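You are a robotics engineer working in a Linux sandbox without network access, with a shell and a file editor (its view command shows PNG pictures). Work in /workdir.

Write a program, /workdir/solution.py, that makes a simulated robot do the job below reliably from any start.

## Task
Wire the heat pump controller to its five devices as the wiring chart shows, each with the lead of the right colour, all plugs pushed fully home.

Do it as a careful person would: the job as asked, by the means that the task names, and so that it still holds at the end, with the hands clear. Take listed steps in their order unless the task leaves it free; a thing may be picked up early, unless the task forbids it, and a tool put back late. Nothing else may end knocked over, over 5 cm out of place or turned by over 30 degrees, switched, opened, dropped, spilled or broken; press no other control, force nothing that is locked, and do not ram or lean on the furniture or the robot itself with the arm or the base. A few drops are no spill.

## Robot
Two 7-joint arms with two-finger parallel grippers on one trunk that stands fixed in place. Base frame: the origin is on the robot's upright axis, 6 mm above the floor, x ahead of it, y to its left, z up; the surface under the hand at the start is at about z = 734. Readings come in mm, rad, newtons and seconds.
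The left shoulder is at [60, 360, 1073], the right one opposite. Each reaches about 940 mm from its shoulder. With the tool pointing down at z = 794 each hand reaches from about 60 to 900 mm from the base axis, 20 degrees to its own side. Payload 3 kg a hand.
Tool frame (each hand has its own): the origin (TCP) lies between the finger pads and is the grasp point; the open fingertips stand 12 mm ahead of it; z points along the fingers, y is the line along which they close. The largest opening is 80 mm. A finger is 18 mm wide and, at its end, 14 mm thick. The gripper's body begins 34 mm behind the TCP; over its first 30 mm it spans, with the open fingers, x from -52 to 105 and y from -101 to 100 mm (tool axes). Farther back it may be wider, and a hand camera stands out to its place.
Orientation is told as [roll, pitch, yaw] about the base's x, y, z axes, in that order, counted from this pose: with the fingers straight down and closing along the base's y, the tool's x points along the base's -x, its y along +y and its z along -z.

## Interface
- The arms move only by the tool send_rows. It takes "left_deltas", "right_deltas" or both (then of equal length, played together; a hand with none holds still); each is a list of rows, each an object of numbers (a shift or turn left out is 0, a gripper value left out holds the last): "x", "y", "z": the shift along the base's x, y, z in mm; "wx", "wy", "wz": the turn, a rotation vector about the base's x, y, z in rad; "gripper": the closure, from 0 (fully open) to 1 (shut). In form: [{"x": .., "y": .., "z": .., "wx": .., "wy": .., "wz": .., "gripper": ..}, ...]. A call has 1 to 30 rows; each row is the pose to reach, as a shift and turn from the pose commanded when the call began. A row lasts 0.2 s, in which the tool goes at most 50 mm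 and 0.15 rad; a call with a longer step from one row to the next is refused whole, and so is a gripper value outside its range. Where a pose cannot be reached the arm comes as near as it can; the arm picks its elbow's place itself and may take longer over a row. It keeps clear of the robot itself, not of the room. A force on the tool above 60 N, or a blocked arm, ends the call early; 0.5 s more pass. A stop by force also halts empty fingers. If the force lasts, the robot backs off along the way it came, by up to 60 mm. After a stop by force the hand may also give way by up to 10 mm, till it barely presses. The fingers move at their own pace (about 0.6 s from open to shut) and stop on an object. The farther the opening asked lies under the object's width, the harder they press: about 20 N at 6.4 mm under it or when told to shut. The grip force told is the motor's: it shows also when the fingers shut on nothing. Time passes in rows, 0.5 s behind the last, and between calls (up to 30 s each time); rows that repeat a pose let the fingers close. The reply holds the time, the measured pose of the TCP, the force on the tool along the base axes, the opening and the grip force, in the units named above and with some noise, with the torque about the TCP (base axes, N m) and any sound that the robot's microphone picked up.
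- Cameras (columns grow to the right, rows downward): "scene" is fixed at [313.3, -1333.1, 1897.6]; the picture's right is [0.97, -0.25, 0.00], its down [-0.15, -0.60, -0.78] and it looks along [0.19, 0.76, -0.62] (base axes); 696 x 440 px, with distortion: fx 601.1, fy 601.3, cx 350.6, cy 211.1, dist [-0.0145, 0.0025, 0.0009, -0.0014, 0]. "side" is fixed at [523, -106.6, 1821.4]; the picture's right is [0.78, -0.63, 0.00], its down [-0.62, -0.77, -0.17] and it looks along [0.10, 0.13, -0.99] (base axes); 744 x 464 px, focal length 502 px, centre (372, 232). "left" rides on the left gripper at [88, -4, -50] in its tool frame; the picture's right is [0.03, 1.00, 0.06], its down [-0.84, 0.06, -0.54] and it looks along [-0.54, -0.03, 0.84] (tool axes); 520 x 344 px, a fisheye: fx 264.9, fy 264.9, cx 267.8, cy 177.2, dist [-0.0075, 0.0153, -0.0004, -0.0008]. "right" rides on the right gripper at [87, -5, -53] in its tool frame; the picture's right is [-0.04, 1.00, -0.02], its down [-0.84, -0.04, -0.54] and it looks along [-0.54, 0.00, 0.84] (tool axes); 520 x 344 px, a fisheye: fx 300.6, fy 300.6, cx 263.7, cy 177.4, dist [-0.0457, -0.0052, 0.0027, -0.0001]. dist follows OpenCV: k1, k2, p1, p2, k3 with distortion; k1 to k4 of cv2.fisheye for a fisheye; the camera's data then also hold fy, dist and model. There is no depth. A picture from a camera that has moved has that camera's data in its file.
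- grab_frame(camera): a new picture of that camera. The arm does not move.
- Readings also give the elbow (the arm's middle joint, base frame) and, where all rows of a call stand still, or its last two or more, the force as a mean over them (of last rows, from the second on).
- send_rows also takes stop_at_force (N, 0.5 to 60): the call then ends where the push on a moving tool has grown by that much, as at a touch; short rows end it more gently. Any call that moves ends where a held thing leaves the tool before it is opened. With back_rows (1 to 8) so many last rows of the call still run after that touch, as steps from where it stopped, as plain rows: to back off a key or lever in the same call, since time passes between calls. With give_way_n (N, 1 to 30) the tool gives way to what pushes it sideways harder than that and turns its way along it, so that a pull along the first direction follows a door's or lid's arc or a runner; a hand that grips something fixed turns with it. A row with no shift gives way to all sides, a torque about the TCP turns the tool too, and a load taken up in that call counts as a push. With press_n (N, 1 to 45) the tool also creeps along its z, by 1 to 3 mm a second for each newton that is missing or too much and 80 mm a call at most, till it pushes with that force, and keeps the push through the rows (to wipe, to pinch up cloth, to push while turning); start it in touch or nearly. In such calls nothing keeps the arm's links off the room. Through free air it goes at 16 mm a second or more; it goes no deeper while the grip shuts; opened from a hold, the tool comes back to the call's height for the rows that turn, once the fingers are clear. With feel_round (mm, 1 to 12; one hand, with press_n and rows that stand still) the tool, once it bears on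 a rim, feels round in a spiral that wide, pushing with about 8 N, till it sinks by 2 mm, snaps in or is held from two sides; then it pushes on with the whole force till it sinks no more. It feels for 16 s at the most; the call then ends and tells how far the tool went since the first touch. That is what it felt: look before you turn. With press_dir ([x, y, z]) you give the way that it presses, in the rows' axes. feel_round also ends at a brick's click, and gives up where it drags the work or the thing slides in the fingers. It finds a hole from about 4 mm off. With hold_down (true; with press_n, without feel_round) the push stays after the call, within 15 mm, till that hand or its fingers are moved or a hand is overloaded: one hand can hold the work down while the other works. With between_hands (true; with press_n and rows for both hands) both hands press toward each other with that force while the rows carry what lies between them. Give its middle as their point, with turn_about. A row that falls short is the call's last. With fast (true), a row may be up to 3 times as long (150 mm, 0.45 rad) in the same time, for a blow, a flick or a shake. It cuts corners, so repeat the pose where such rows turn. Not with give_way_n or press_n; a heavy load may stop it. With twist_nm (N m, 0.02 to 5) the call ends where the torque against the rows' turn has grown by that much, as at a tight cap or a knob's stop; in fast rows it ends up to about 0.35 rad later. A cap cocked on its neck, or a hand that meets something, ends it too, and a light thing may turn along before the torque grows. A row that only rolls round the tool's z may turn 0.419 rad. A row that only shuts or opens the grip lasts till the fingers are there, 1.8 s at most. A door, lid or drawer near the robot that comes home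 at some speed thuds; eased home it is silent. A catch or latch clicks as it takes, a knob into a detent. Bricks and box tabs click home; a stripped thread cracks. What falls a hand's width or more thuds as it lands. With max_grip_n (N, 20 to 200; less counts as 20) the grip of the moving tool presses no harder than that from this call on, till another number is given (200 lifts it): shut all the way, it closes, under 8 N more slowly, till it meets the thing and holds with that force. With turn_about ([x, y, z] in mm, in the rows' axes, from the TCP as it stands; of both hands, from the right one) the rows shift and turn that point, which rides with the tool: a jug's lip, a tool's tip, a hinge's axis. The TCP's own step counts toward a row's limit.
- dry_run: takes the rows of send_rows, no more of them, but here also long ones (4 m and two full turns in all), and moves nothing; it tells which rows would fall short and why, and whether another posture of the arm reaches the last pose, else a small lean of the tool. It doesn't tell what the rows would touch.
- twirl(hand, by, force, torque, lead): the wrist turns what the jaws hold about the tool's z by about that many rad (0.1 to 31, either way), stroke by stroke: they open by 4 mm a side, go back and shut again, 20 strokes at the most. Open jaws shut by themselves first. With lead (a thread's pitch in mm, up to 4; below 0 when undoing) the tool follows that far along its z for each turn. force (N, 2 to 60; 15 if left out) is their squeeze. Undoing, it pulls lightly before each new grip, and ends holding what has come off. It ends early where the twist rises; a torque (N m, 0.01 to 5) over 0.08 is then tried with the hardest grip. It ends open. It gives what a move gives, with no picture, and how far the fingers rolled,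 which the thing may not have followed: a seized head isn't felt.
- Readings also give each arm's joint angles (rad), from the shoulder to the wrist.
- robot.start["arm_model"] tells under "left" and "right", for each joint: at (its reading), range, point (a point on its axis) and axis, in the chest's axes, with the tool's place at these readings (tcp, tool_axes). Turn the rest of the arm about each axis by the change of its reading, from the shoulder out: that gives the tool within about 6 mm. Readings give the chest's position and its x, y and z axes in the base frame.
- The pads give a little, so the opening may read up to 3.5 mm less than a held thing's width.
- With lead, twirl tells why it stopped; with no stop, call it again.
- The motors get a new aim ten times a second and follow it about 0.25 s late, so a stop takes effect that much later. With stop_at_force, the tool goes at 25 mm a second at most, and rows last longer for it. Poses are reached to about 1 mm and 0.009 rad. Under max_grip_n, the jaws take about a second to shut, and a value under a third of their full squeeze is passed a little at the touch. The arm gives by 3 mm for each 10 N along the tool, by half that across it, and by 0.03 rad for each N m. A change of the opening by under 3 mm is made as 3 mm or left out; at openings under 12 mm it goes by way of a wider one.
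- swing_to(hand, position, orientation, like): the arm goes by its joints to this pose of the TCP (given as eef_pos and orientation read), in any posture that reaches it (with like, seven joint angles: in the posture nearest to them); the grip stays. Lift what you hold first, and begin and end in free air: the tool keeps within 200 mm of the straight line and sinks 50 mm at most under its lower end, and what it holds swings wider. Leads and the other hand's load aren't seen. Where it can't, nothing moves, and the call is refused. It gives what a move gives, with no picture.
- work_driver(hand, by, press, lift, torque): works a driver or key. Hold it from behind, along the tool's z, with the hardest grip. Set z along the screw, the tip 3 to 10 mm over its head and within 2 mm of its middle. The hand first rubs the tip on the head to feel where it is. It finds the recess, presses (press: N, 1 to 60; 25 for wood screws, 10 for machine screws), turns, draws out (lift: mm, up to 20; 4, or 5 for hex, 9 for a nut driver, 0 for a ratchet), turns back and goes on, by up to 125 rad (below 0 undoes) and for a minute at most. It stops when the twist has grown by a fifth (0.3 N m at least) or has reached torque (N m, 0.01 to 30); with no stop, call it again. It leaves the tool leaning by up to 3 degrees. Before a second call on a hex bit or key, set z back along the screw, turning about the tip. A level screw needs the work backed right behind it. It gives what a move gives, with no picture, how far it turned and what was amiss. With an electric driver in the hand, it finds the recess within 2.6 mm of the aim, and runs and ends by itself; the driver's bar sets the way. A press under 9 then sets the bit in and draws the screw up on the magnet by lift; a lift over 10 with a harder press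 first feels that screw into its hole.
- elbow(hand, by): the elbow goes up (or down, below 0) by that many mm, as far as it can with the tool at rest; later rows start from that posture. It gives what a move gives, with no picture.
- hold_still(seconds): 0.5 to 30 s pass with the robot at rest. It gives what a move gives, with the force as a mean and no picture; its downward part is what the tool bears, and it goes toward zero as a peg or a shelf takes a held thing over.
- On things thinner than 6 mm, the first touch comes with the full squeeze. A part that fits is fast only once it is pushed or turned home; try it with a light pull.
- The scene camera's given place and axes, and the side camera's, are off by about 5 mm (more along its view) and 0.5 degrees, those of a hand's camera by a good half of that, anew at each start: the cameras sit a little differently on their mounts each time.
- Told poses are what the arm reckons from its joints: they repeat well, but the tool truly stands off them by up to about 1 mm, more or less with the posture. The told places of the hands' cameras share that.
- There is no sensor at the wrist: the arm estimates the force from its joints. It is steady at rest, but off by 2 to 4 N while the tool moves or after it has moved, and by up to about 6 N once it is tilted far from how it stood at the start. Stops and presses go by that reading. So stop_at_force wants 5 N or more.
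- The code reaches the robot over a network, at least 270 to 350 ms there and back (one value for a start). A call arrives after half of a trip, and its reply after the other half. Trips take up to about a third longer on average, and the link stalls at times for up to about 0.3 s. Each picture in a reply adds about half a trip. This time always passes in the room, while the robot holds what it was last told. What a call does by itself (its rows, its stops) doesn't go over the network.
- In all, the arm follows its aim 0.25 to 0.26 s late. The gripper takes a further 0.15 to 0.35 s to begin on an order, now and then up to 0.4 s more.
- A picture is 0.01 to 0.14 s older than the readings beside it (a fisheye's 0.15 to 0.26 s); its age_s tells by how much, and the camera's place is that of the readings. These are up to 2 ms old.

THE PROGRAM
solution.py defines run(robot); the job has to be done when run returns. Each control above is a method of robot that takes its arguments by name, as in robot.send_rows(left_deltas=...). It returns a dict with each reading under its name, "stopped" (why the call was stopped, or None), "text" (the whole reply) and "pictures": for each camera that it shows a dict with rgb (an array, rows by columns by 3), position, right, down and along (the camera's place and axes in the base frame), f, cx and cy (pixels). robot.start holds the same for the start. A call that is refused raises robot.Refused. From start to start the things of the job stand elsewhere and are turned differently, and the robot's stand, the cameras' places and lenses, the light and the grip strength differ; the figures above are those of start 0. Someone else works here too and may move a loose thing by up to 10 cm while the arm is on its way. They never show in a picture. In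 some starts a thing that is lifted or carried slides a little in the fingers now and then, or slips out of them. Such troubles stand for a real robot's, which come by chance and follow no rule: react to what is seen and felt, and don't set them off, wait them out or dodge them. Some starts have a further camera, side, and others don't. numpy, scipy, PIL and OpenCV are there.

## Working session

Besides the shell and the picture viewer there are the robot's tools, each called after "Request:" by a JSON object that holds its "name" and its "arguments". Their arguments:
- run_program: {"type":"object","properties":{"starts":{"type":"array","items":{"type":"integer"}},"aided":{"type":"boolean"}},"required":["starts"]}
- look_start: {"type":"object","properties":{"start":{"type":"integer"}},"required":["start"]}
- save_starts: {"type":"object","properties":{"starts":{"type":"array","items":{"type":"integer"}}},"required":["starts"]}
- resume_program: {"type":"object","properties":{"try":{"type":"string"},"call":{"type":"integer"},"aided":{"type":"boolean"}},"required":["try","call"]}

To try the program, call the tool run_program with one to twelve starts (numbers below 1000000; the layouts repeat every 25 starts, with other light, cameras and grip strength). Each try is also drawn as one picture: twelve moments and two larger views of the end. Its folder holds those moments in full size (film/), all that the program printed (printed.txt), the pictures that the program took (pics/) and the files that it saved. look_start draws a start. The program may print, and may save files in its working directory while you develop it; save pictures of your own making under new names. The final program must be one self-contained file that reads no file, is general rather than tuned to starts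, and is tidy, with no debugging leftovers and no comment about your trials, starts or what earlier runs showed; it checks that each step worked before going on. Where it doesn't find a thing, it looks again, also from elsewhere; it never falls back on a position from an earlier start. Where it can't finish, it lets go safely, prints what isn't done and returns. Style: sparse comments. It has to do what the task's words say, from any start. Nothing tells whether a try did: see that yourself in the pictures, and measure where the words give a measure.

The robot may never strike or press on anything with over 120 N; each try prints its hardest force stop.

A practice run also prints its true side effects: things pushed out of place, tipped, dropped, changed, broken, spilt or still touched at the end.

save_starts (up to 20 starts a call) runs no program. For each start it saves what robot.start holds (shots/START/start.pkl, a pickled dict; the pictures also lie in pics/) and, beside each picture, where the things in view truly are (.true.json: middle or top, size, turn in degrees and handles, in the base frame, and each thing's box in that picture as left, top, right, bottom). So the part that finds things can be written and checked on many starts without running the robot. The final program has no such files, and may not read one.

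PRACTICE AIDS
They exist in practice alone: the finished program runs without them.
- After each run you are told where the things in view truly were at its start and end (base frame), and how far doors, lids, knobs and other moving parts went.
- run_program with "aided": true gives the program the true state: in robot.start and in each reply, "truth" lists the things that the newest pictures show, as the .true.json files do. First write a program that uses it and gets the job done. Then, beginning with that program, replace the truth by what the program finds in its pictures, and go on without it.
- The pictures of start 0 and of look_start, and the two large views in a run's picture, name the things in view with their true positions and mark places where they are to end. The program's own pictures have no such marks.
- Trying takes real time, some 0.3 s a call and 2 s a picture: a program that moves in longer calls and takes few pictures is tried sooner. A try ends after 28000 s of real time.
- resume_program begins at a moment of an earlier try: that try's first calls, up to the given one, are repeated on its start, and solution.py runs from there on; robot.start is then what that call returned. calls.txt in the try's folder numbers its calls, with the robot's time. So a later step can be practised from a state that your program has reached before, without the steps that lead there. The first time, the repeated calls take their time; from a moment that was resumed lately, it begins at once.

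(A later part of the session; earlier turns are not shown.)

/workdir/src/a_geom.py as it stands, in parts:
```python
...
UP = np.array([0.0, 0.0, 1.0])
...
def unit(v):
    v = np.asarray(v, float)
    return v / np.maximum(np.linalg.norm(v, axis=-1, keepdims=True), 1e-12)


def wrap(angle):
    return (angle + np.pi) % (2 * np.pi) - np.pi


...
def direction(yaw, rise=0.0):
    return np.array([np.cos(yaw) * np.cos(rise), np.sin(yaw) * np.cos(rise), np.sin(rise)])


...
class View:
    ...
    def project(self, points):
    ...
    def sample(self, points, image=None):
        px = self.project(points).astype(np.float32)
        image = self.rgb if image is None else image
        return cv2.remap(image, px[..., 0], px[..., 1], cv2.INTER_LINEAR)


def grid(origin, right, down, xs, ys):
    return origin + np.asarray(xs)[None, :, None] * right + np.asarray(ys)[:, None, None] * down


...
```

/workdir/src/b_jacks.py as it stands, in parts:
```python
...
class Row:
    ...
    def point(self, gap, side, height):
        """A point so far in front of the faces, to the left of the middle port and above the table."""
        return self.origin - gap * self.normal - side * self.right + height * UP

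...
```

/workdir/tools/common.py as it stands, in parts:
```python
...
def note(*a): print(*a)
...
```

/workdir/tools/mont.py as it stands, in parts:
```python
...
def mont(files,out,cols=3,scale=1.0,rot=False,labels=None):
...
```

View /workdir/tmp/a.png

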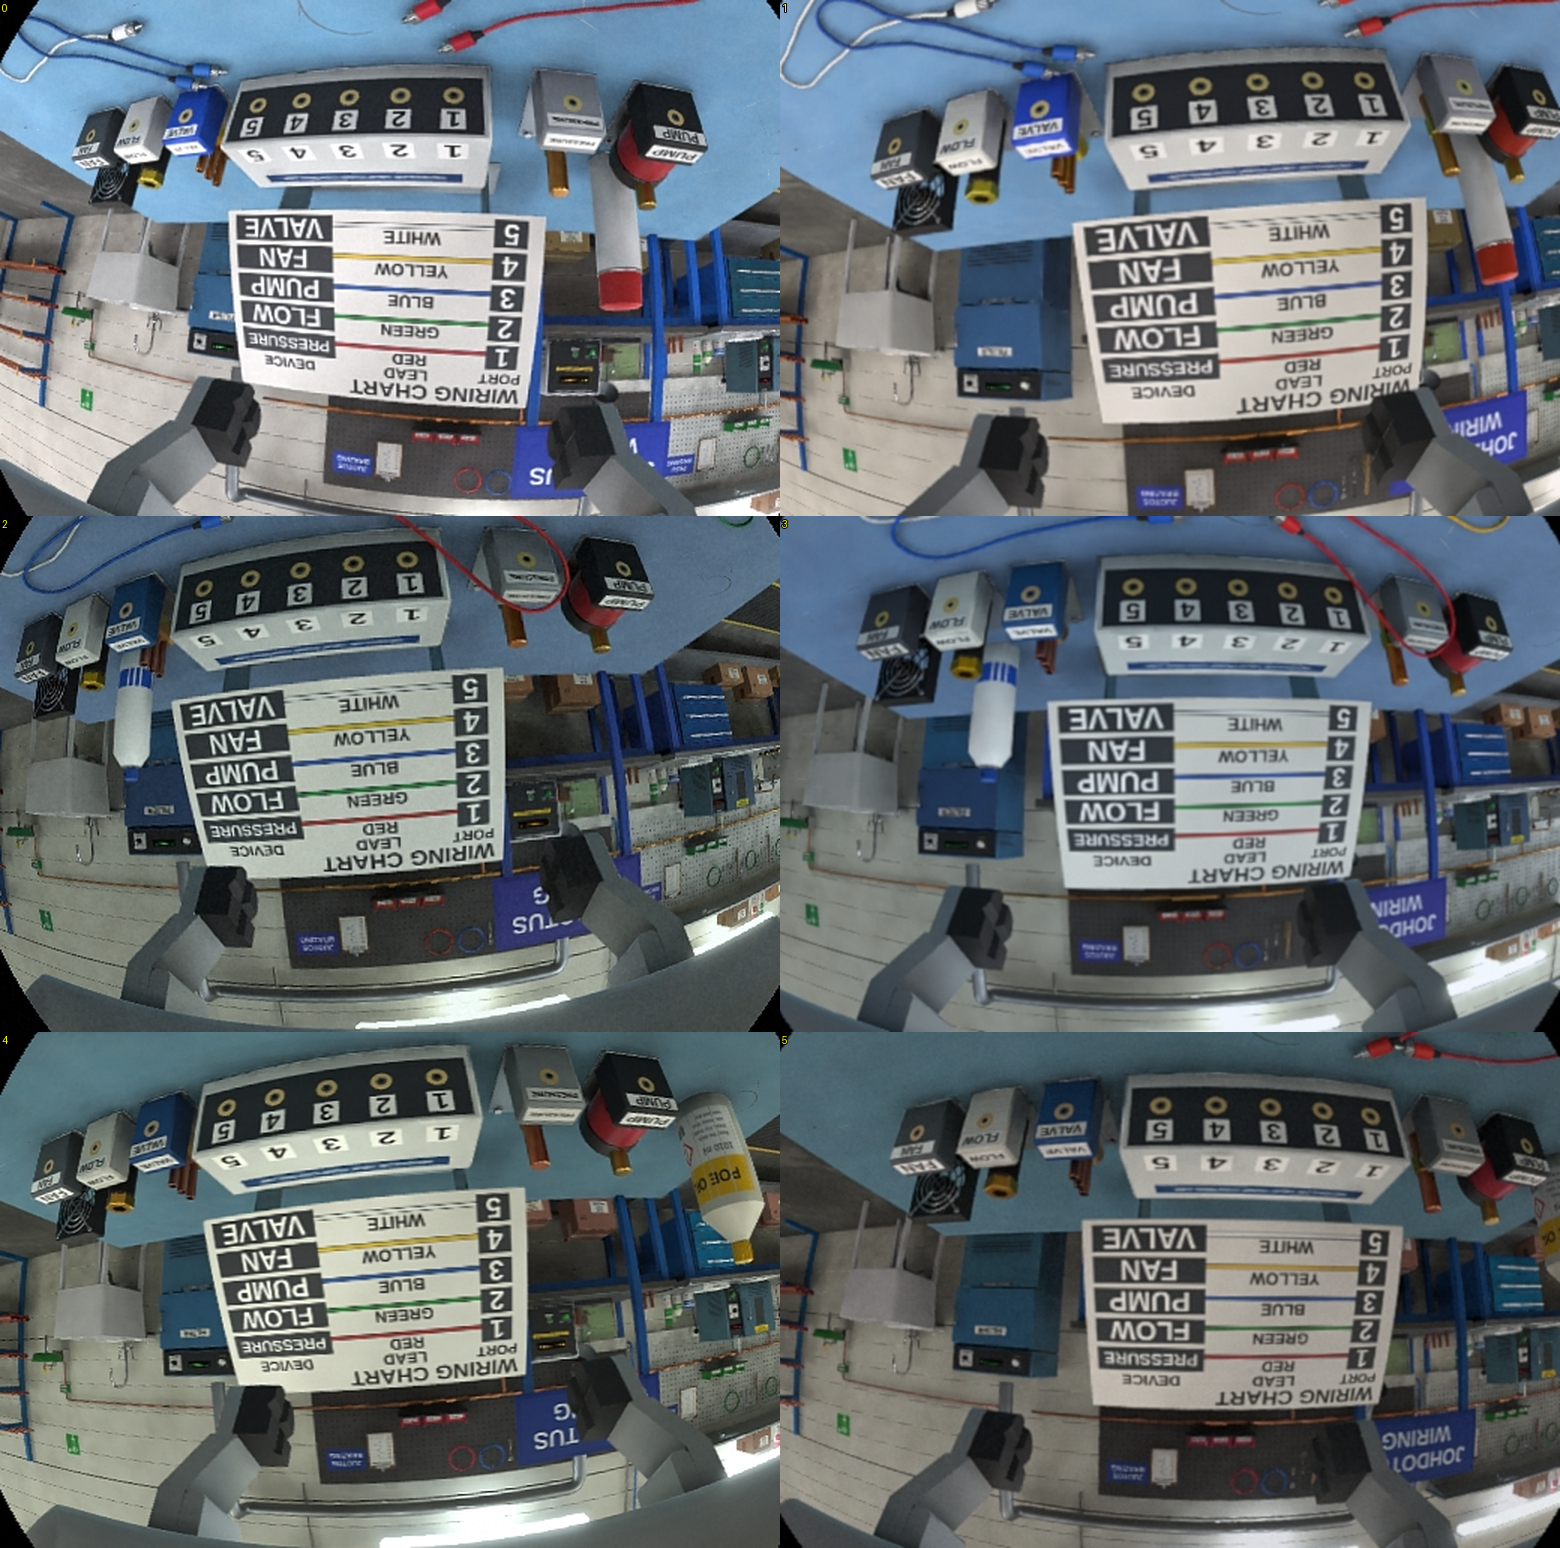

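```bash
cd /workdir && cat > src/c_chart.py <<'E'


# ---------------------------------------------------------------- chart

INK_HUES = {"red": 0, "yellow": 48, "green": 135, "blue": 220}


def lettering(ink):
    """Bright letters cut to their outline and brought to one size, as a unit vector."""
    ink = np.clip(ink - np.percentile(ink, 20), 0, None).astype(np.float32)
    box = []
    for profile in (ink.max(1), ink.max(0)):
        marked = np.flatnonzero(profile > 0.5 * np.percentile(ink, 97))
        box.append(slice(marked[0], marked[-1] + 1) if len(marked) else slice(None))
    ink = cv2.GaussianBlur(cv2.resize(ink[tuple(box)], (64, 16), interpolation=cv2.INTER_AREA), (0, 0), 1.0)
    return unit((ink - ink.mean()).ravel())


def read_label(views, row, middle, half_width, half_height):
    """The lettering of a white label on a face, from the pictures that show it largest."""
    xs, ys = (np.arange(-size, size, 0.25) * row.scale for size in (half_width, half_height))
    points, patches = grid(middle, row.right, -UP, xs, ys), []
    for view in views:
        corners = view.project(points[[0, 0, -1, -1], [0, -1, -1, 0]]).astype(np.float32)
        if (corners > 0).all() and (corners < [view.width, 0.66 * view.height]).all():
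            grey = view.sample(points).astype(np.float32).mean(-1)
            patches.append((cv2.contourArea(corners), grey / max(np.percentile(grey, 90), 1)))
    if not patches:
        return np.zeros(64 * 16)
    grey = np.median([patch for _, patch in sorted(patches, key=lambda patch: -patch[0])[:3]], 0)
    rim = np.maximum(grey[:4].max(0), grey[-4:].max(0))
    paper = np.flatnonzero(rim > 0.85 * np.median(rim[len(rim) // 3:-len(rim) // 3]))
    return lettering(-grey[:, paper[0]:paper[-1] + 1])


def chart_lines(view, row):
    """Each line of the chart in one picture: its digit, the colour of its lead and its device name."""
    points = grid(row.point(-150, 0, 0), row.right, UP, np.arange(-330, 330, 0.5), np.arange(420, 40, -0.5))
    rgb = view.sample(points).astype(np.float32)
    grey = rgb.mean(-1)
    parts, _ = ndimage.label(grey > 0.6 * cv2.dilate(grey, np.ones((81, 81))))
    columns = []
    for part in np.argsort(-np.bincount(parts.ravel())[1:])[:4] + 1:
        enclosed = (ndimage.binary_fill_holes(parts == part) & (parts != part)).astype(np.uint8)
        enclosed = cv2.morphologyEx(enclosed, cv2.MORPH_OPEN, np.ones((21, 21)))
        enclosed = cv2.morphologyEx(enclosed, cv2.MORPH_CLOSE, np.ones((25, 1)))
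        for outline in cv2.findContours(enclosed, cv2.RETR_EXTERNAL, cv2.CHAIN_APPROX_NONE)[0]:
            xy = outline[:, 0].astype(np.float32)
            corners = np.array([xy[np.argmax(xy @ way)] for way in ([-1, -1], [1, -1], [1, 1], [-1, 1])])
            if np.ptp(xy[:, 1]) > 180 and cv2.contourArea(outline) > 0.88 * cv2.contourArea(cv2.convexHull(xy)):
                columns.append(corners)
    pairs = [(a, b) for a, b in itertools.permutations(columns, 2)
             if b[0, 0] - a[1, 0] > 100 and np.ptp(b[:, 0]) > 1.5 * np.ptp(a[:, 0]) and abs(a - b)[:, 1].max() < 40]
    if len(pairs) != 1:
        return []

    def strips(corners, width):
        frame = np.float32([[0, 0], [width, 0], [width, 292], [0, 292]])
        flat = cv2.warpPerspective(rgb, cv2.getPerspectiveTransform(np.float32(corners), frame), (width, 300))
        return [strip[4:48, 4:-4] for strip in np.split(flat, 5)]

    digits, names = pairs[0]
    between = [digits[1], names[0], names[3], digits[2]]
    return [(lettering(digit.mean(-1)), line_colour(line), lettering(name.mean(-1)))
            for digit, line, name in zip(strips(digits, 56), strips(between, 200), strips(names, 200))]


def line_colour(strip):
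    profile = np.median(strip, 1) / np.percentile(strip, 85, axis=(0, 1))
    ink = profile[np.argmax(np.ptp(profile, axis=1))]
    if np.ptp(ink) < 0.15:
        return "white"
    hue = cv2.cvtColor(np.float32([[ink]]), cv2.COLOR_RGB2HSV)[0, 0, 0]
    return min(INK_HUES, key=lambda name: abs(wrap(np.radians(hue - INK_HUES[name]))))


def read_chart(views, row):
    """The port and the device's jack for each colour, or None where the chart cannot be read."""
    digits = [read_label(views, row, row.jacks[j] + 27 * row.scale * UP, 9, 9.5) for j in row.ports]
    names = [read_label(views, row, row.jacks[j] + 21.5 * row.scale * UP, 30, 6) for j in row.devices]
    readings = []
    for view in views:
        lines = chart_lines(view, row) if view.axes[2, 2] > -0.75 else []
        if len({colour for _, colour, _ in lines}) == 5:
            likeness = [np.array([line[k] for line in lines]) @ np.transpose(labels)
                        for k, labels in ((0, digits), (2, names))]
            ports, devices = (linear_sum_assignment(-table)[1] for table in likeness)
            scores = [np.sort(table[range(5), chosen])[1] for table, chosen in zip(likeness, (ports, devices))]
            note('chart', [c for _, c, _ in lines], ports, devices, likeness[0][range(5), ports], likeness[1][range(5), devices])
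            readings.append((min(scores), {colour: (row.ports[port], row.devices[device])
                                           for (_, colour, _), port, device in zip(lines, ports, devices)}))
    score, wiring = max(readings, key=lambda reading: reading[0], default=(0, None))
    return wiring if score > 0.5 else None
E
cat > tmp/v2.py <<'E'
exec(open('tools/common.py').read())
S=pickle.load(open('tmp/survey.pkl','rb'))
for s in S:
    row,sv,tv,tr=S[s]
    if s==0: print([round(v.axes[2,2],2) for v in sv])
    t=time.time(); print(s,read_chart(sv,row),time.time()-t)
E
python3 tmp/v2.py
```

```text
[np.float64(-0.56), np.float64(-0.57), np.float64(-0.24), np.float64(-0.64), np.float64(-0.25), np.float64(-0.63), np.float64(-0.64), np.float64(-0.64), np.float64(-0.65), np.float64(-0.64), np.float64(-0.71), np.float64(-0.52), np.float64(-0.72), np.float64(-0.52), np.float64(-0.81), np.float64(-0.91), np.float64(-0.82), np.float64(-0.91)]
chart ['red', 'green', 'blue', 'yellow', 'white'] [0 1 2 3 4] [1 3 0 4 2] [0.97 0.94 0.97 0.94 0.95] [ 0.2   0.    0.19 -0.05  0.27]
0 None 2.475229024887085
chart ['red', 'green', 'blue', 'yellow', 'white'] [0 1 2 3 4] [4 0 3 1 2] [0.94 0.96 0.92 0.99 0.92] [0.1  0.28 0.43 0.   0.31]
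chart ['red', 'green', 'blue', 'yellow', 'white'] [0 1 2 3 4] [1 3 0 4 2] [0.95 0.97 0.89 0.98 0.9 ] [ 0.27  0.83  0.15 -0.1   0.26]
2 None 2.33432936668396
chart ['red', 'green', 'blue', 'yellow', 'white'] [0 1 2 3 4] [1 3 4 0 2] [0.96 0.97 0.95 0.96 0.97] [0.1  0.78 0.09 0.13 0.19]
chart ['red', 'green', 'blue', 'yellow', 'white'] [0 1 2 3 4] [1 3 4 0 2] [0.88 0.93 0.85 0.35 0.92] [0.29 0.85 0.12 0.2  0.22]
8 None 2.456571102142334
chart ['red', 'green', 'blue', 'yellow', 'white'] [0 1 2 3 4] [1 3 0 4 2] [0.97 0.97 0.95 0.96 0.96] [0.22 0.82 0.94 0.17 0.24]
chart ['red', 'green', 'blue', 'yellow', 'white'] [0 1 2 3 4] [2 3 0 4 1] [0.95 0.96 0.92 0.94 0.94] [0.06 0.86 0.93 0.19 0.03]
10 None 2.475722312927246
chart ['red', 'green', 'blue', 'yellow', 'white'] [0 1 2 3 4] [1 4 0 3 2] [0.99 0.96 0.92 0.95 0.93] [ 0.77 -0.08  0.16  0.    0.92]
11 None 2.555398941040039
chart ['red', 'green', 'blue', 'yellow', 'white'] [0 1 2 3 4] [1 3 0 4 2] [0.96 0.96 0.94 0.95 0.85] [ 0.59  0.26  0.16 -0.1   0.24]
13 None 2.352224826812744
chart ['red', 'green', 'blue', 'yellow', 'white'] [0 1 2 3 4] [1 3 0 4 2] [0.97 0.91 0.58 0.53 0.95] [ 0.72  0.85  0.18 -0.11  0.26]
chart ['red', 'green', 'blue', 'yellow', 'white'] [0 1 2 3 4] [0 3 1 4 2] [0.98 0.93 0.92 0.95 0.93] [-0.01  0.79  0.22 -0.1   0.21]
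14 None 2.2913002967834473
chart ['red', 'green', 'blue', 'yellow', 'white'] [0 1 2 3 4] [1 3 0 4 2] [0.95 0.88 0.89 0.96 0.9 ] [0.68 0.9  0.17 0.2  0.14]
16 None 2.350097417831421
chart ['red', 'green', 'blue', 'yellow', 'white'] [0 1 2 3 4] [1 3 0 4 2] [0.97 0.98 0.89 0.96 0.92] [ 0.38  0.87  0.18 -0.11  0.22]
chart ['red', 'green', 'blue', 'yellow', 'white'] [0 1 2 3 4] [1 3 0 4 2] [0.95 0.95 0.89 0.94 0.89] [ 0.41  0.84  0.18 -0.11  0.18]
22 None 2.5585668087005615
chart ['red', 'green', 'blue', 'yellow', 'white'] [0 1 2 3 4] [0 3 4 1 2] [0.57 0.93 0.95 0.98 0.85] [0.29 0.58 0.07 0.05 0.27]
23 None 2.5324745178222656
chart ['red', 'green', 'blue', 'yellow', 'white'] [0 1 2 3 4] [0 3 2 1 4] [0.97 0.96 0.95 0.95 0.93] [0.24 0.09 0.21 0.04 0.09]
chart ['red', 'green', 'blue', 'yellow', 'white'] [0 1 2 3 4] [3 2 0 1 4] [0.98 0.97 0.94 0.96 0.88] [ 0.22  0.04  0.12 -0.03  0.11]
24 None 2.633145332336426
chart ['red', 'green', 'blue', 'yellow', 'white'] [0 1 2 3 4] [1 4 0 3 2] [0.99 0.98 0.93 0.97 0.94] [ 0.44 -0.07  0.18  0.19  0.86]
chart ['red', 'green', 'blue', 'yellow', 'white'] [0 1 2 3 4] [1 4 0 3 2] [0.97 0.97 0.91 0.98 0.96] [ 0.64 -0.07  0.19  0.21  0.82]
31 None 2.4381062984466553
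```

```bash
cd /workdir && cat > tmp/v3.py <<'E'
exec(open('tools/common.py').read())
S=pickle.load(open('tmp/survey.pkl','rb'))
ims=[]
for s in (0,8,11,24):
    row,sv,tv,tr=S[s]
    for j in row.devices:
        middle=row.jacks[j] + 21.5 * row.scale * UP
        xs, ys = (np.arange(-size, size, 0.25) * row.scale for size in (36, 12))
        points, patches = grid(middle, row.right, -UP, xs, ys), []
        for view in sv:
            corners = view.project(points[[0, 0, -1, -1], [0, -1, -1, 0]]).astype(np.float32)
            if (corners > 0).all() and (corners < [view.width, 0.66 * view.height]).all():
                patches.append((cv2.contourArea(corners), view.sample(points)))
        p=[patch for _, patch in sorted(patches, key=lambda patch: -patch[0])[:3]]
        ims.append(np.vstack(p))
mont(ims,'tmp/a.png',5,1)
E
python3 tmp/v3.py
```

```text
(no output)
```

View /workdir/tmp/a.png

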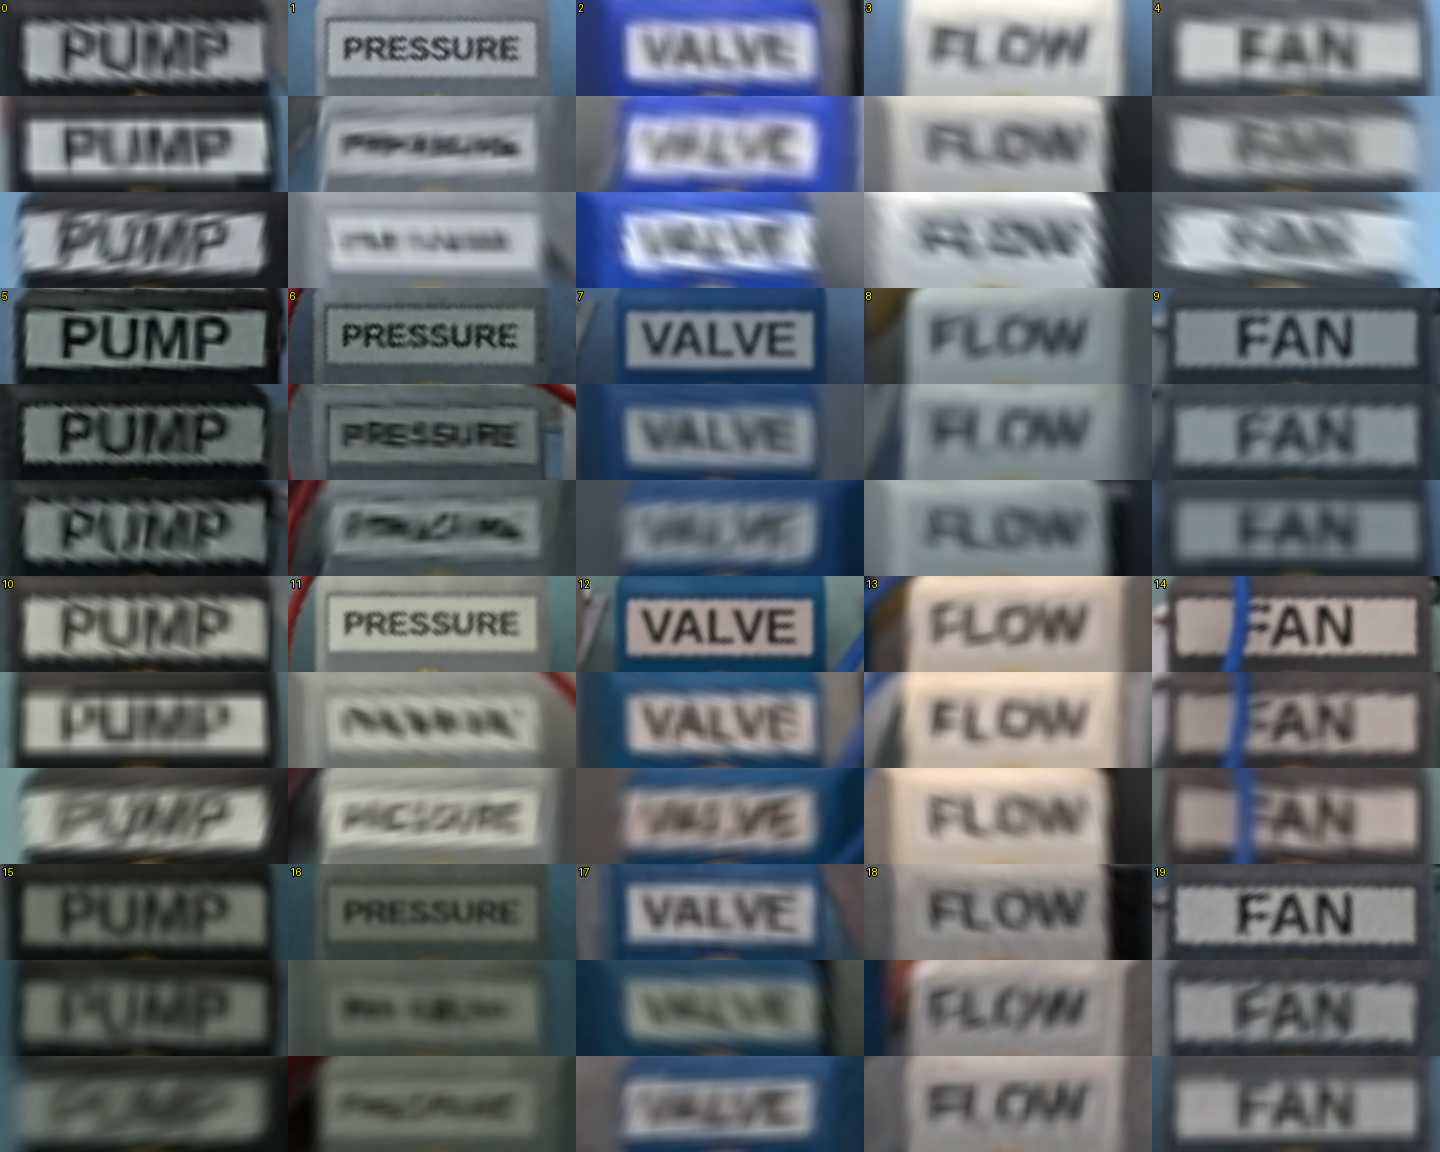

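```bash
cd /workdir && cat > src/c_chart.py <<'E'


# ---------------------------------------------------------------- chart

INK_HUES = {"red": 0, "yellow": 48, "green": 135, "blue": 220}


def label_pictures(views, row, middle, half_width, half_height):
    """A label on a face, seen straight on at 2 px a mm, from the pictures that show it largest."""
    xs, ys = (np.arange(-size, size, 0.5) * row.scale for size in (half_width, half_height))
    points, patches = grid(middle, row.right, -UP, xs, ys), []
    for view in views:
        corners = view.project(points[[0, 0, -1, -1], [0, -1, -1, 0]]).astype(np.float32)
        if (corners > 0).all() and (corners < [view.width, 0.66 * view.height]).all():
            patches.append((cv2.contourArea(corners), view.sample(points).astype(np.float32).max(-1)))
    return [patch for _, patch in sorted(patches, key=lambda patch: -patch[0])[:3]]


def lettering(strip):
    """The white letters of a dark box, as dark letters with a narrow margin."""
    grey = strip.mean(-1)
    ground, ink = np.percentile(grey, [20, 97])
    rows, columns = np.nonzero(grey > (ground + ink) / 2 - 1e-3)
    letters = grey[rows.min():rows.max() + 1, columns.min():columns.max() + 1]
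    return -np.pad(letters, len(letters) // 8, constant_values=ground)


def likeness(letters, patches):
    scores = [0.0, 0.0]
    for patch in patches:
        best = 0.0
        for height, stretch in itertools.product(range(14, len(patch) - 3), (0.92, 1.0, 1.08)):
            width = round(height * stretch * letters.shape[1] / letters.shape[0])
            if max(width, height) > 0.35 * patch.shape[1] and width < patch.shape[1]:
                template = cv2.resize(letters, (width, height), interpolation=cv2.INTER_AREA)
                best = max(best, cv2.matchTemplate(patch, template, cv2.TM_CCOEFF_NORMED).max())
        scores.append(best)
    return np.mean(sorted(scores)[-2:])


def line_colour(strip):
    profile = np.median(strip, 1) / np.percentile(strip, 85, axis=(0, 1))
    ink = profile[np.argmax(np.ptp(profile, axis=1))]
    if np.ptp(ink) < 0.12:
        return "white"
    hue = cv2.cvtColor(np.float32([[ink]]), cv2.COLOR_RGB2HSV)[0, 0, 0]
    return min(INK_HUES, key=lambda name: abs(wrap(np.radians(hue - INK_HUES[name]))))


def box_columns(grey):
    """The corners of each column of dark boxes that white paper surrounds."""
    parts, _ = ndimage.label(grey > 0.6 * cv2.dilate(cv2.blur(grey, (5, 5)), np.ones((81, 81))))
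    for part in np.argsort(-np.bincount(parts.ravel())[1:])[:4] + 1:
        enclosed = (ndimage.binary_fill_holes(parts == part) & (parts != part)).astype(np.uint8)
        for kind, size in ((cv2.MORPH_CLOSE, (41, 1)), (cv2.MORPH_OPEN, (201, 1)), (cv2.MORPH_OPEN, (1, 21))):
            enclosed = cv2.morphologyEx(enclosed, kind, np.ones(size))
        for outline in cv2.findContours(enclosed, cv2.RETR_EXTERNAL, cv2.CHAIN_APPROX_NONE)[0]:
            xy = outline[:, 0].astype(np.float32)
            corners = np.array([xy[np.argmax(xy @ way)] for way in ([-1, -1], [1, -1], [1, 1], [-1, 1])])
            inside = cv2.fillConvexPoly(np.zeros_like(enclosed), np.int32(corners), 1) > 0
            if inside.sum() > 0.9 * cv2.contourArea(outline) and (parts[inside] == part).mean() < 0.4:
                yield corners


def chart_lines(view, row):
    """Each line of the chart in one picture: its digit, the colour of its lead and its device name."""
    points = grid(row.point(-150, 0, 0), row.right, UP, np.arange(-330, 330, 0.5), np.arange(420, 40, -0.5))
    rgb = view.sample(points).astype(np.float32)
    pairs = [(a, b) for a, b in itertools.permutations(box_columns(rgb.mean(-1)), 2)
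             if b[0, 0] - a[1, 0] > 100 and np.ptp(b[:, 0]) > 1.5 * np.ptp(a[:, 0]) and abs(a - b)[:, 1].max() < 40]
    if len(pairs) != 1:
        return []

    def strips(corners):
        width = round(292 * (corners[1][0] - corners[0][0]) / (corners[3][1] - corners[0][1]))
        frame = np.float32([[0, 0], [width, 0], [width, 292], [0, 292]])
        flat = cv2.warpPerspective(rgb, cv2.getPerspectiveTransform(np.float32(corners), frame), (width, 300))
        return [strip[4:48, 4:-4] for strip in np.split(flat, 5)]

    digits, names = pairs[0]
    between = [digits[1], names[0], names[3], digits[2]]
    return [(lettering(digit), line_colour(line), lettering(name))
            for digit, line, name in zip(strips(digits), strips(between), strips(names))]


def read_chart(views, row):
    """The port and the device's jack for each colour, or None where the chart cannot be read."""
    labels = ([label_pictures(views, row, row.jacks[j] + 27 * row.scale * UP, 13, 13) for j in row.ports],
              [label_pictures(views, row, row.jacks[j] + 21.5 * row.scale * UP, 28, 10) for j in row.devices])
    readings = []
    for view in sorted(views, key=lambda view: -view.axes[2, 2])[:4]:
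        lines = chart_lines(view, row)
        if len({colour for _, colour, _ in lines}) == 5:
            digits, colours, names = zip(*lines)
            tables = [np.array([[likeness(letters, label) for label in shown] for letters in written])
                      for written, shown in zip((digits, names), labels)]
            ports, devices = (linear_sum_assignment(-table)[1] for table in tables)
            score = min(tables[0][range(5), ports].mean(), tables[1][range(5), devices].mean())
            note('chart', colours, ports, devices, tables[0][range(5), ports], tables[1][range(5), devices], np.sort(tables[1])[:, -2])
            readings.append((score, {colour: (row.ports[port], row.devices[device])
                                     for colour, port, device in zip(colours, ports, devices)}))
    score, wiring = max(readings, key=lambda reading: reading[0], default=(0, None))
    return wiring if score > 0.65 else None
E
python3 tmp/v2.py
```

```text
[np.float64(-0.56), np.float64(-0.57), np.float64(-0.24), np.float64(-0.64), np.float64(-0.25), np.float64(-0.63), np.float64(-0.64), np.float64(-0.64), np.float64(-0.65), np.float64(-0.64), np.float64(-0.71), np.float64(-0.52), np.float64(-0.72), np.float64(-0.52), np.float64(-0.81), np.float64(-0.91), np.float64(-0.82), np.float64(-0.91)]
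0 None 0.8064303398132324
2 None 0.7191312313079834
8 None 0.7434639930725098
10 None 0.753237247467041
11 None 0.7570736408233643
13 None 0.7931032180786133
14 None 0.7446415424346924
chart ('red', 'green', 'blue', 'yellow', 'white') [2 4 0 3 1] [1 3 0 4 2] [0.55 0.64 0.74 0.62 0.48] [0.7  0.72 0.65 0.85 0.85] [0.49 0.48 0.58 0.67 0.59]
16 None 2.863801956176758
22 None 0.7676911354064941
23 None 0.7582077980041504
24 None 0.7248589992523193
31 None 0.6648423671722412
```

```bash
cd /workdir && cat > tmp/v3.py <<'E'
exec(open('tools/common.py').read())
S=pickle.load(open('tmp/survey.pkl','rb'))
ims=[]
for s in (0,8,11,24):
    row,sv,tv,tr=S[s]
    for view in (sv[2],sv[4]):
        points = grid(row.point(-150, 0, 0), row.right, UP, np.arange(-330, 330, 0.5), np.arange(420, 40, -0.5))
        rgb = view.sample(points); grey=rgb.astype(np.float32).mean(-1)
        b=grey > 0.6 * cv2.dilate(cv2.blur(grey, (5, 5)), np.ones((81, 81)))
        im=rgb.copy(); im[b]=im[b]//2+np.uint8([120,0,0])
        for c in box_columns(grey): cv2.polylines(im,[np.int32(c)],True,(0,255,0),2)
        ims.append(im[:,160:-160])
mont(ims,'tmp/a.png',4,0.4)
E
python3 tmp/v3.py
```

```text
(no output)
```

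View /workdir/tmp/a.png

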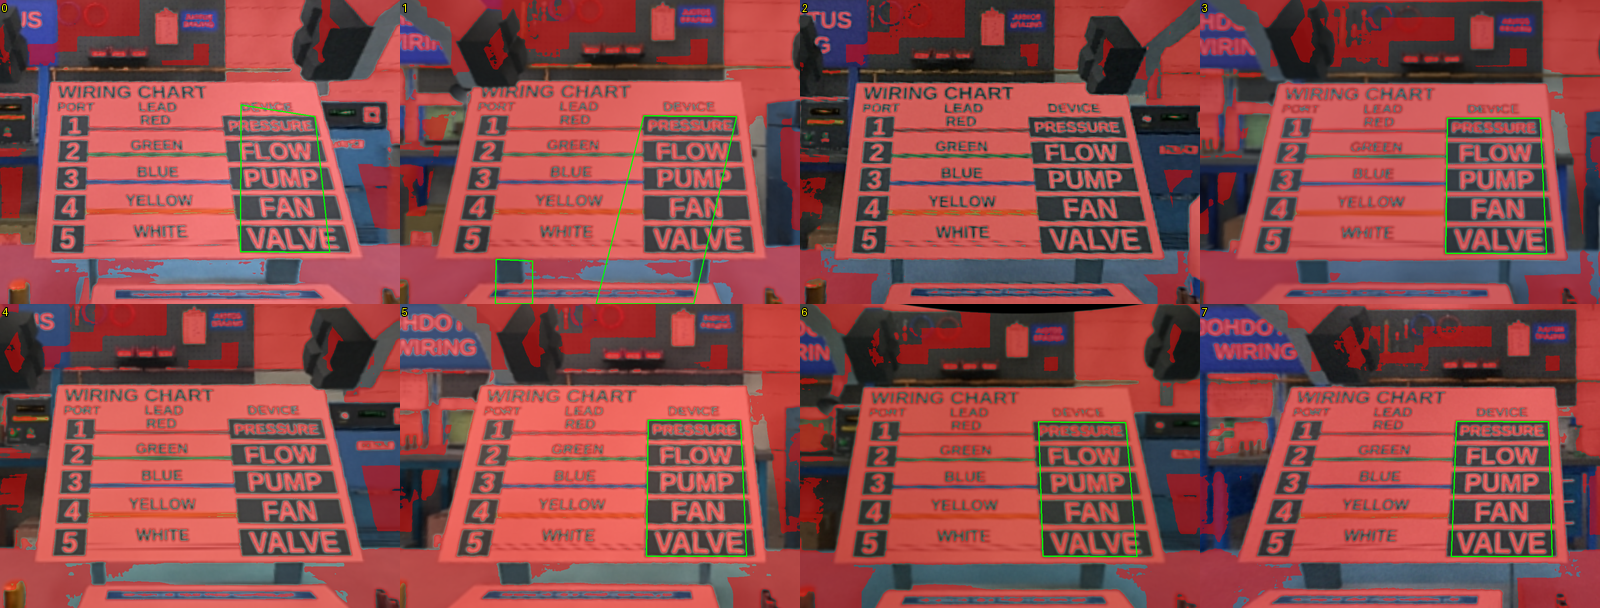

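```bash
cd /workdir && cat > tmp/v3.py <<'E'
exec(open('tools/common.py').read())
S=pickle.load(open('tmp/survey.pkl','rb'))
ims=[]
for s in (0,8,2):
    row,sv,tv,tr=S[s]
    for view in (sv[2],sv[4]):
        points = grid(row.point(-150, 0, 200), row.right, -direction(row.yaw,np.pi/2-0.35), np.arange(-260, 260, 1), np.arange(-150, 150, 1))
        rgb = view.sample(points)
        rgb[::20,::20]=(255,0,0)
        ims.append(rgb)
mont(ims,'tmp/a.png',2,1.4)
E
python3 tmp/v3.py
```

```text
(no output)
```

View /workdir/tmp/a.png

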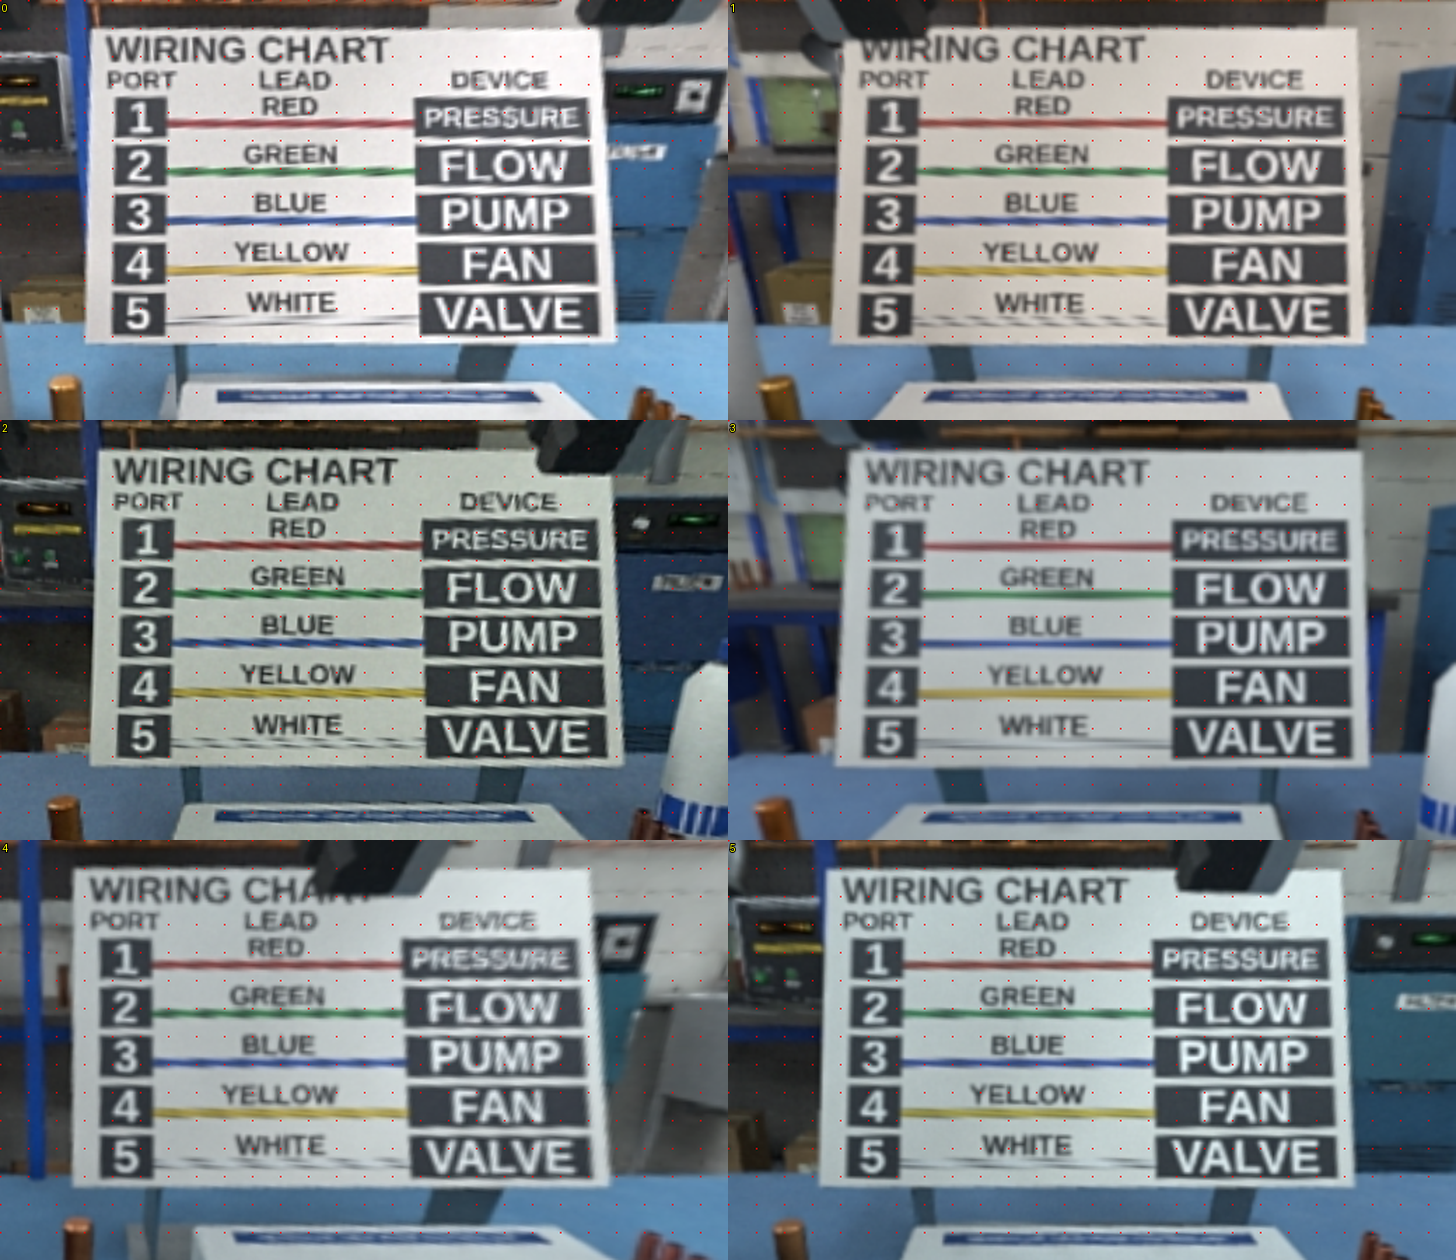

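```bash
cd /workdir && python3 - <<'E'
s=open('src/c_chart.py').read()
a=s.index('def box_columns'); b=s.index('def read_chart')
s=s[:a]+'''def chart_lines(view, row):
    """Each line of the chart in one picture: its digit, the colour of its lead and its device name."""
    tops, digit, line, name = 6 + 35 * np.arange(5), (8, 45), (45, 226), (226, 352)
    layout = np.ones((178, 359), np.float32)
    for top, (left, right) in itertools.product(tops, (digit, name)):
        layout[top:top + 29, left:right] = 0
        layout[top + 5:top + 24, left + 11:right - 11] = 0.4
    xs, ys = np.arange(-330, 330, 0.5), np.arange(-180, 180, 0.5)
    rgb = view.sample(grid(row.point(-150, 0, 200), row.right, -direction(row.yaw, 1.14), xs, ys)).astype(np.float32)
    grey = cv2.blur(rgb.mean(-1), (3, 3))[::2, ::2].copy()
    matches = []
    for size in 1.03 ** np.arange(-8, 9):
        _, score, _, corner = cv2.minMaxLoc(cv2.matchTemplate(
            grey, cv2.resize(layout, None, fx=size, fy=size), cv2.TM_CCOEFF_NORMED))
        matches.append((score, size, corner))
    _, size, (x, y) = max(matches)
    try:
        score, warp = cv2.findTransformECC(layout, grey, np.float32([[size, 0, x], [0, size, y], [0, 0, 1]]),
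                                           cv2.MOTION_HOMOGRAPHY, (3, 60, 1e-5), None, 7)
    except cv2.error:
        return []
    if score < 0.75:
        return []
    double = np.diag([2.0, 2.0, 1.0])
    flat = cv2.warpPerspective(rgb, double @ np.linalg.inv(double @ warp), (2 * 359, 2 * 178))

    def cell(top, span):
        return flat[2 * top + 6:2 * top + 53, 2 * span[0] + 7:2 * span[1] - 7]

    return [(lettering(cell(top, digit)), line_colour(cell(top, line)), lettering(cell(top, name))) for top in tops]


'''+s[b:]
s=s.replace("[:4]:\n        lines","[:2]:\n        lines")
open('src/c_chart.py','w').write(s)
E
python3 tmp/v2.py | cut -c1-220
```

```text
[np.float64(-0.56), np.float64(-0.57), np.float64(-0.24), np.float64(-0.64), np.float64(-0.25), np.float64(-0.63), np.float64(-0.64), np.float64(-0.64), np.float64(-0.65), np.float64(-0.64), np.float64(-0.71), np.float64
chart ('red', 'green', 'blue', 'yellow', 'white') [0 1 2 3 4] [1 3 0 4 2] [0.95 0.95 0.97 0.96 0.95] [0.74 0.76 0.85 0.71 0.69] [0.36 0.52 0.56 0.54 0.49]
chart ('red', 'green', 'blue', 'yellow', 'white') [0 1 2 3 4] [1 3 0 4 2] [0.95 0.94 0.95 0.96 0.93] [0.82 0.79 0.86 0.73 0.7 ] [0.42 0.55 0.59 0.55 0.5 ]
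0 {'red': (2, 1), 'green': (3, 8), 'blue': (4, 0), 'yellow': (5, 9), 'white': (6, 7)} 4.583092927932739
2 None 0.3553192615509033
chart ('red', 'green', 'blue', 'yellow', 'white') [0 1 2 3 4] [1 3 0 4 2] [0.96 0.96 0.97 0.97 0.96] [0.8  0.73 0.91 0.86 0.88] [0.31 0.51 0.54 0.54 0.46]
chart ('red', 'green', 'blue', 'yellow', 'white') [0 1 2 3 4] [1 3 0 4 2] [0.89 0.93 0.94 0.95 0.92] [0.86 0.81 0.92 0.9  0.92] [0.43 0.56 0.61 0.6  0.52]
8 {'red': (2, 1), 'green': (3, 8), 'blue': (4, 0), 'yellow': (5, 9), 'white': (6, 7)} 4.471433401107788
10 None 0.3707749843597412
chart ('red', 'green', 'blue', 'yellow', 'white') [0 1 2 3 4] [1 3 0 4 2] [0.94 0.93 0.94 0.96 0.94] [0.85 0.82 0.83 0.84 0.92] [0.39 0.53 0.63 0.57 0.5 ]
chart ('red', 'green', 'blue', 'yellow', 'white') [0 1 2 3 4] [1 3 0 4 2] [0.94 0.95 0.96 0.98 0.95] [0.81 0.82 0.83 0.84 0.92] [0.33 0.52 0.61 0.55 0.5 ]
11 {'red': (2, 1), 'green': (3, 8), 'blue': (4, 0), 'yellow': (5, 9), 'white': (6, 7)} 4.418307542800903
chart ('red', 'green', 'blue', 'yellow', 'white') [0 1 2 3 4] [1 3 0 4 2] [0.89 0.86 0.88 0.93 0.87] [0.8  0.83 0.75 0.79 0.75] [0.46 0.56 0.67 0.61 0.51]
13 {'red': (2, 1), 'green': (3, 8), 'blue': (4, 0), 'yellow': (5, 9), 'white': (6, 7)} 2.4865331649780273
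14 None 0.354825496673584
chart ('red', 'green', 'blue', 'yellow', 'white') [0 1 2 3 4] [1 3 0 4 2] [0.95 0.95 0.95 0.96 0.93] [0.9  0.87 0.9  0.9  0.87] [0.36 0.56 0.65 0.6  0.53]
chart ('red', 'green', 'blue', 'yellow', 'white') [0 1 2 3 4] [1 3 0 4 2] [0.95 0.92 0.94 0.95 0.92] [0.89 0.86 0.91 0.9  0.85] [0.36 0.54 0.61 0.57 0.52]
16 {'red': (2, 1), 'green': (3, 8), 'blue': (4, 0), 'yellow': (5, 9), 'white': (6, 7)} 4.5435450077056885
22 None 0.37206459045410156
23 None 0.3440887928009033
24 None 0.3305633068084717
31 None 0.33901095390319824
```

```bash
cd /workdir && python3 - <<'E'
s=open('src/c_chart.py').read()
s=s.replace("    if score < 0.75:\n","    note('ecc', score)\n    if score < 0.75:\n")
s=s.replace("itertools.product(range(14, len(patch) - 3), (0.92, 1.0, 1.08))","itertools.product(range(14, len(patch) - 3), (0.97, 1.03))")
open('src/c_chart.py','w').write(s)
E
python3 tmp/v2.py | cut -c1-120 | grep -v chart
```

```text
[np.float64(-0.56), np.float64(-0.57), np.float64(-0.24), np.float64(-0.64), np.float64(-0.25), np.float64(-0.63), np.fl
ecc 0.7548813702960357
ecc 0.7526328402242705
0 {'red': (2, 1), 'green': (3, 8), 'blue': (4, 0), 'yellow': (5, 9), 'white': (6, 7)} 3.225064516067505
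ecc 0.7077377101424056
ecc 0.7126036184078656
2 None 0.39238476753234863
ecc 0.7562850842129324
ecc 0.7554770169785892
8 {'red': (2, 1), 'green': (3, 8), 'blue': (4, 0), 'yellow': (5, 9), 'white': (6, 7)} 3.3230299949645996
ecc 0.7293738055197304
ecc 0.7299830095560061
10 None 0.3986093997955322
ecc 0.7733222967645756
ecc 0.7761404422309959
11 {'red': (2, 1), 'green': (3, 8), 'blue': (4, 0), 'yellow': (5, 9), 'white': (6, 7)} 3.3662986755371094
ecc 0.7568282654540378
ecc 0.7439683130639066
13 {'red': (2, 1), 'green': (3, 8), 'blue': (4, 0), 'yellow': (5, 9), 'white': (6, 7)} 1.8712451457977295
ecc 0.721911433360888
ecc 0.7177281924924553
14 None 0.3777604103088379
ecc 0.7905737077830957
ecc 0.7774553901190435
16 {'red': (2, 1), 'green': (3, 8), 'blue': (4, 0), 'yellow': (5, 9), 'white': (6, 7)} 3.3581104278564453
ecc 0.742273841766518
ecc 0.7341696814880876
22 None 0.3684659004211426
ecc 0.7155668420801157
ecc 0.7165621466456661
23 None 0.4141654968261719
ecc 0.7337552337068552
ecc 0.7342420518486371
24 None 0.354581356048584
ecc 0.7049980561541278
ecc 0.721198598525263
31 None 0.36514902114868164
```

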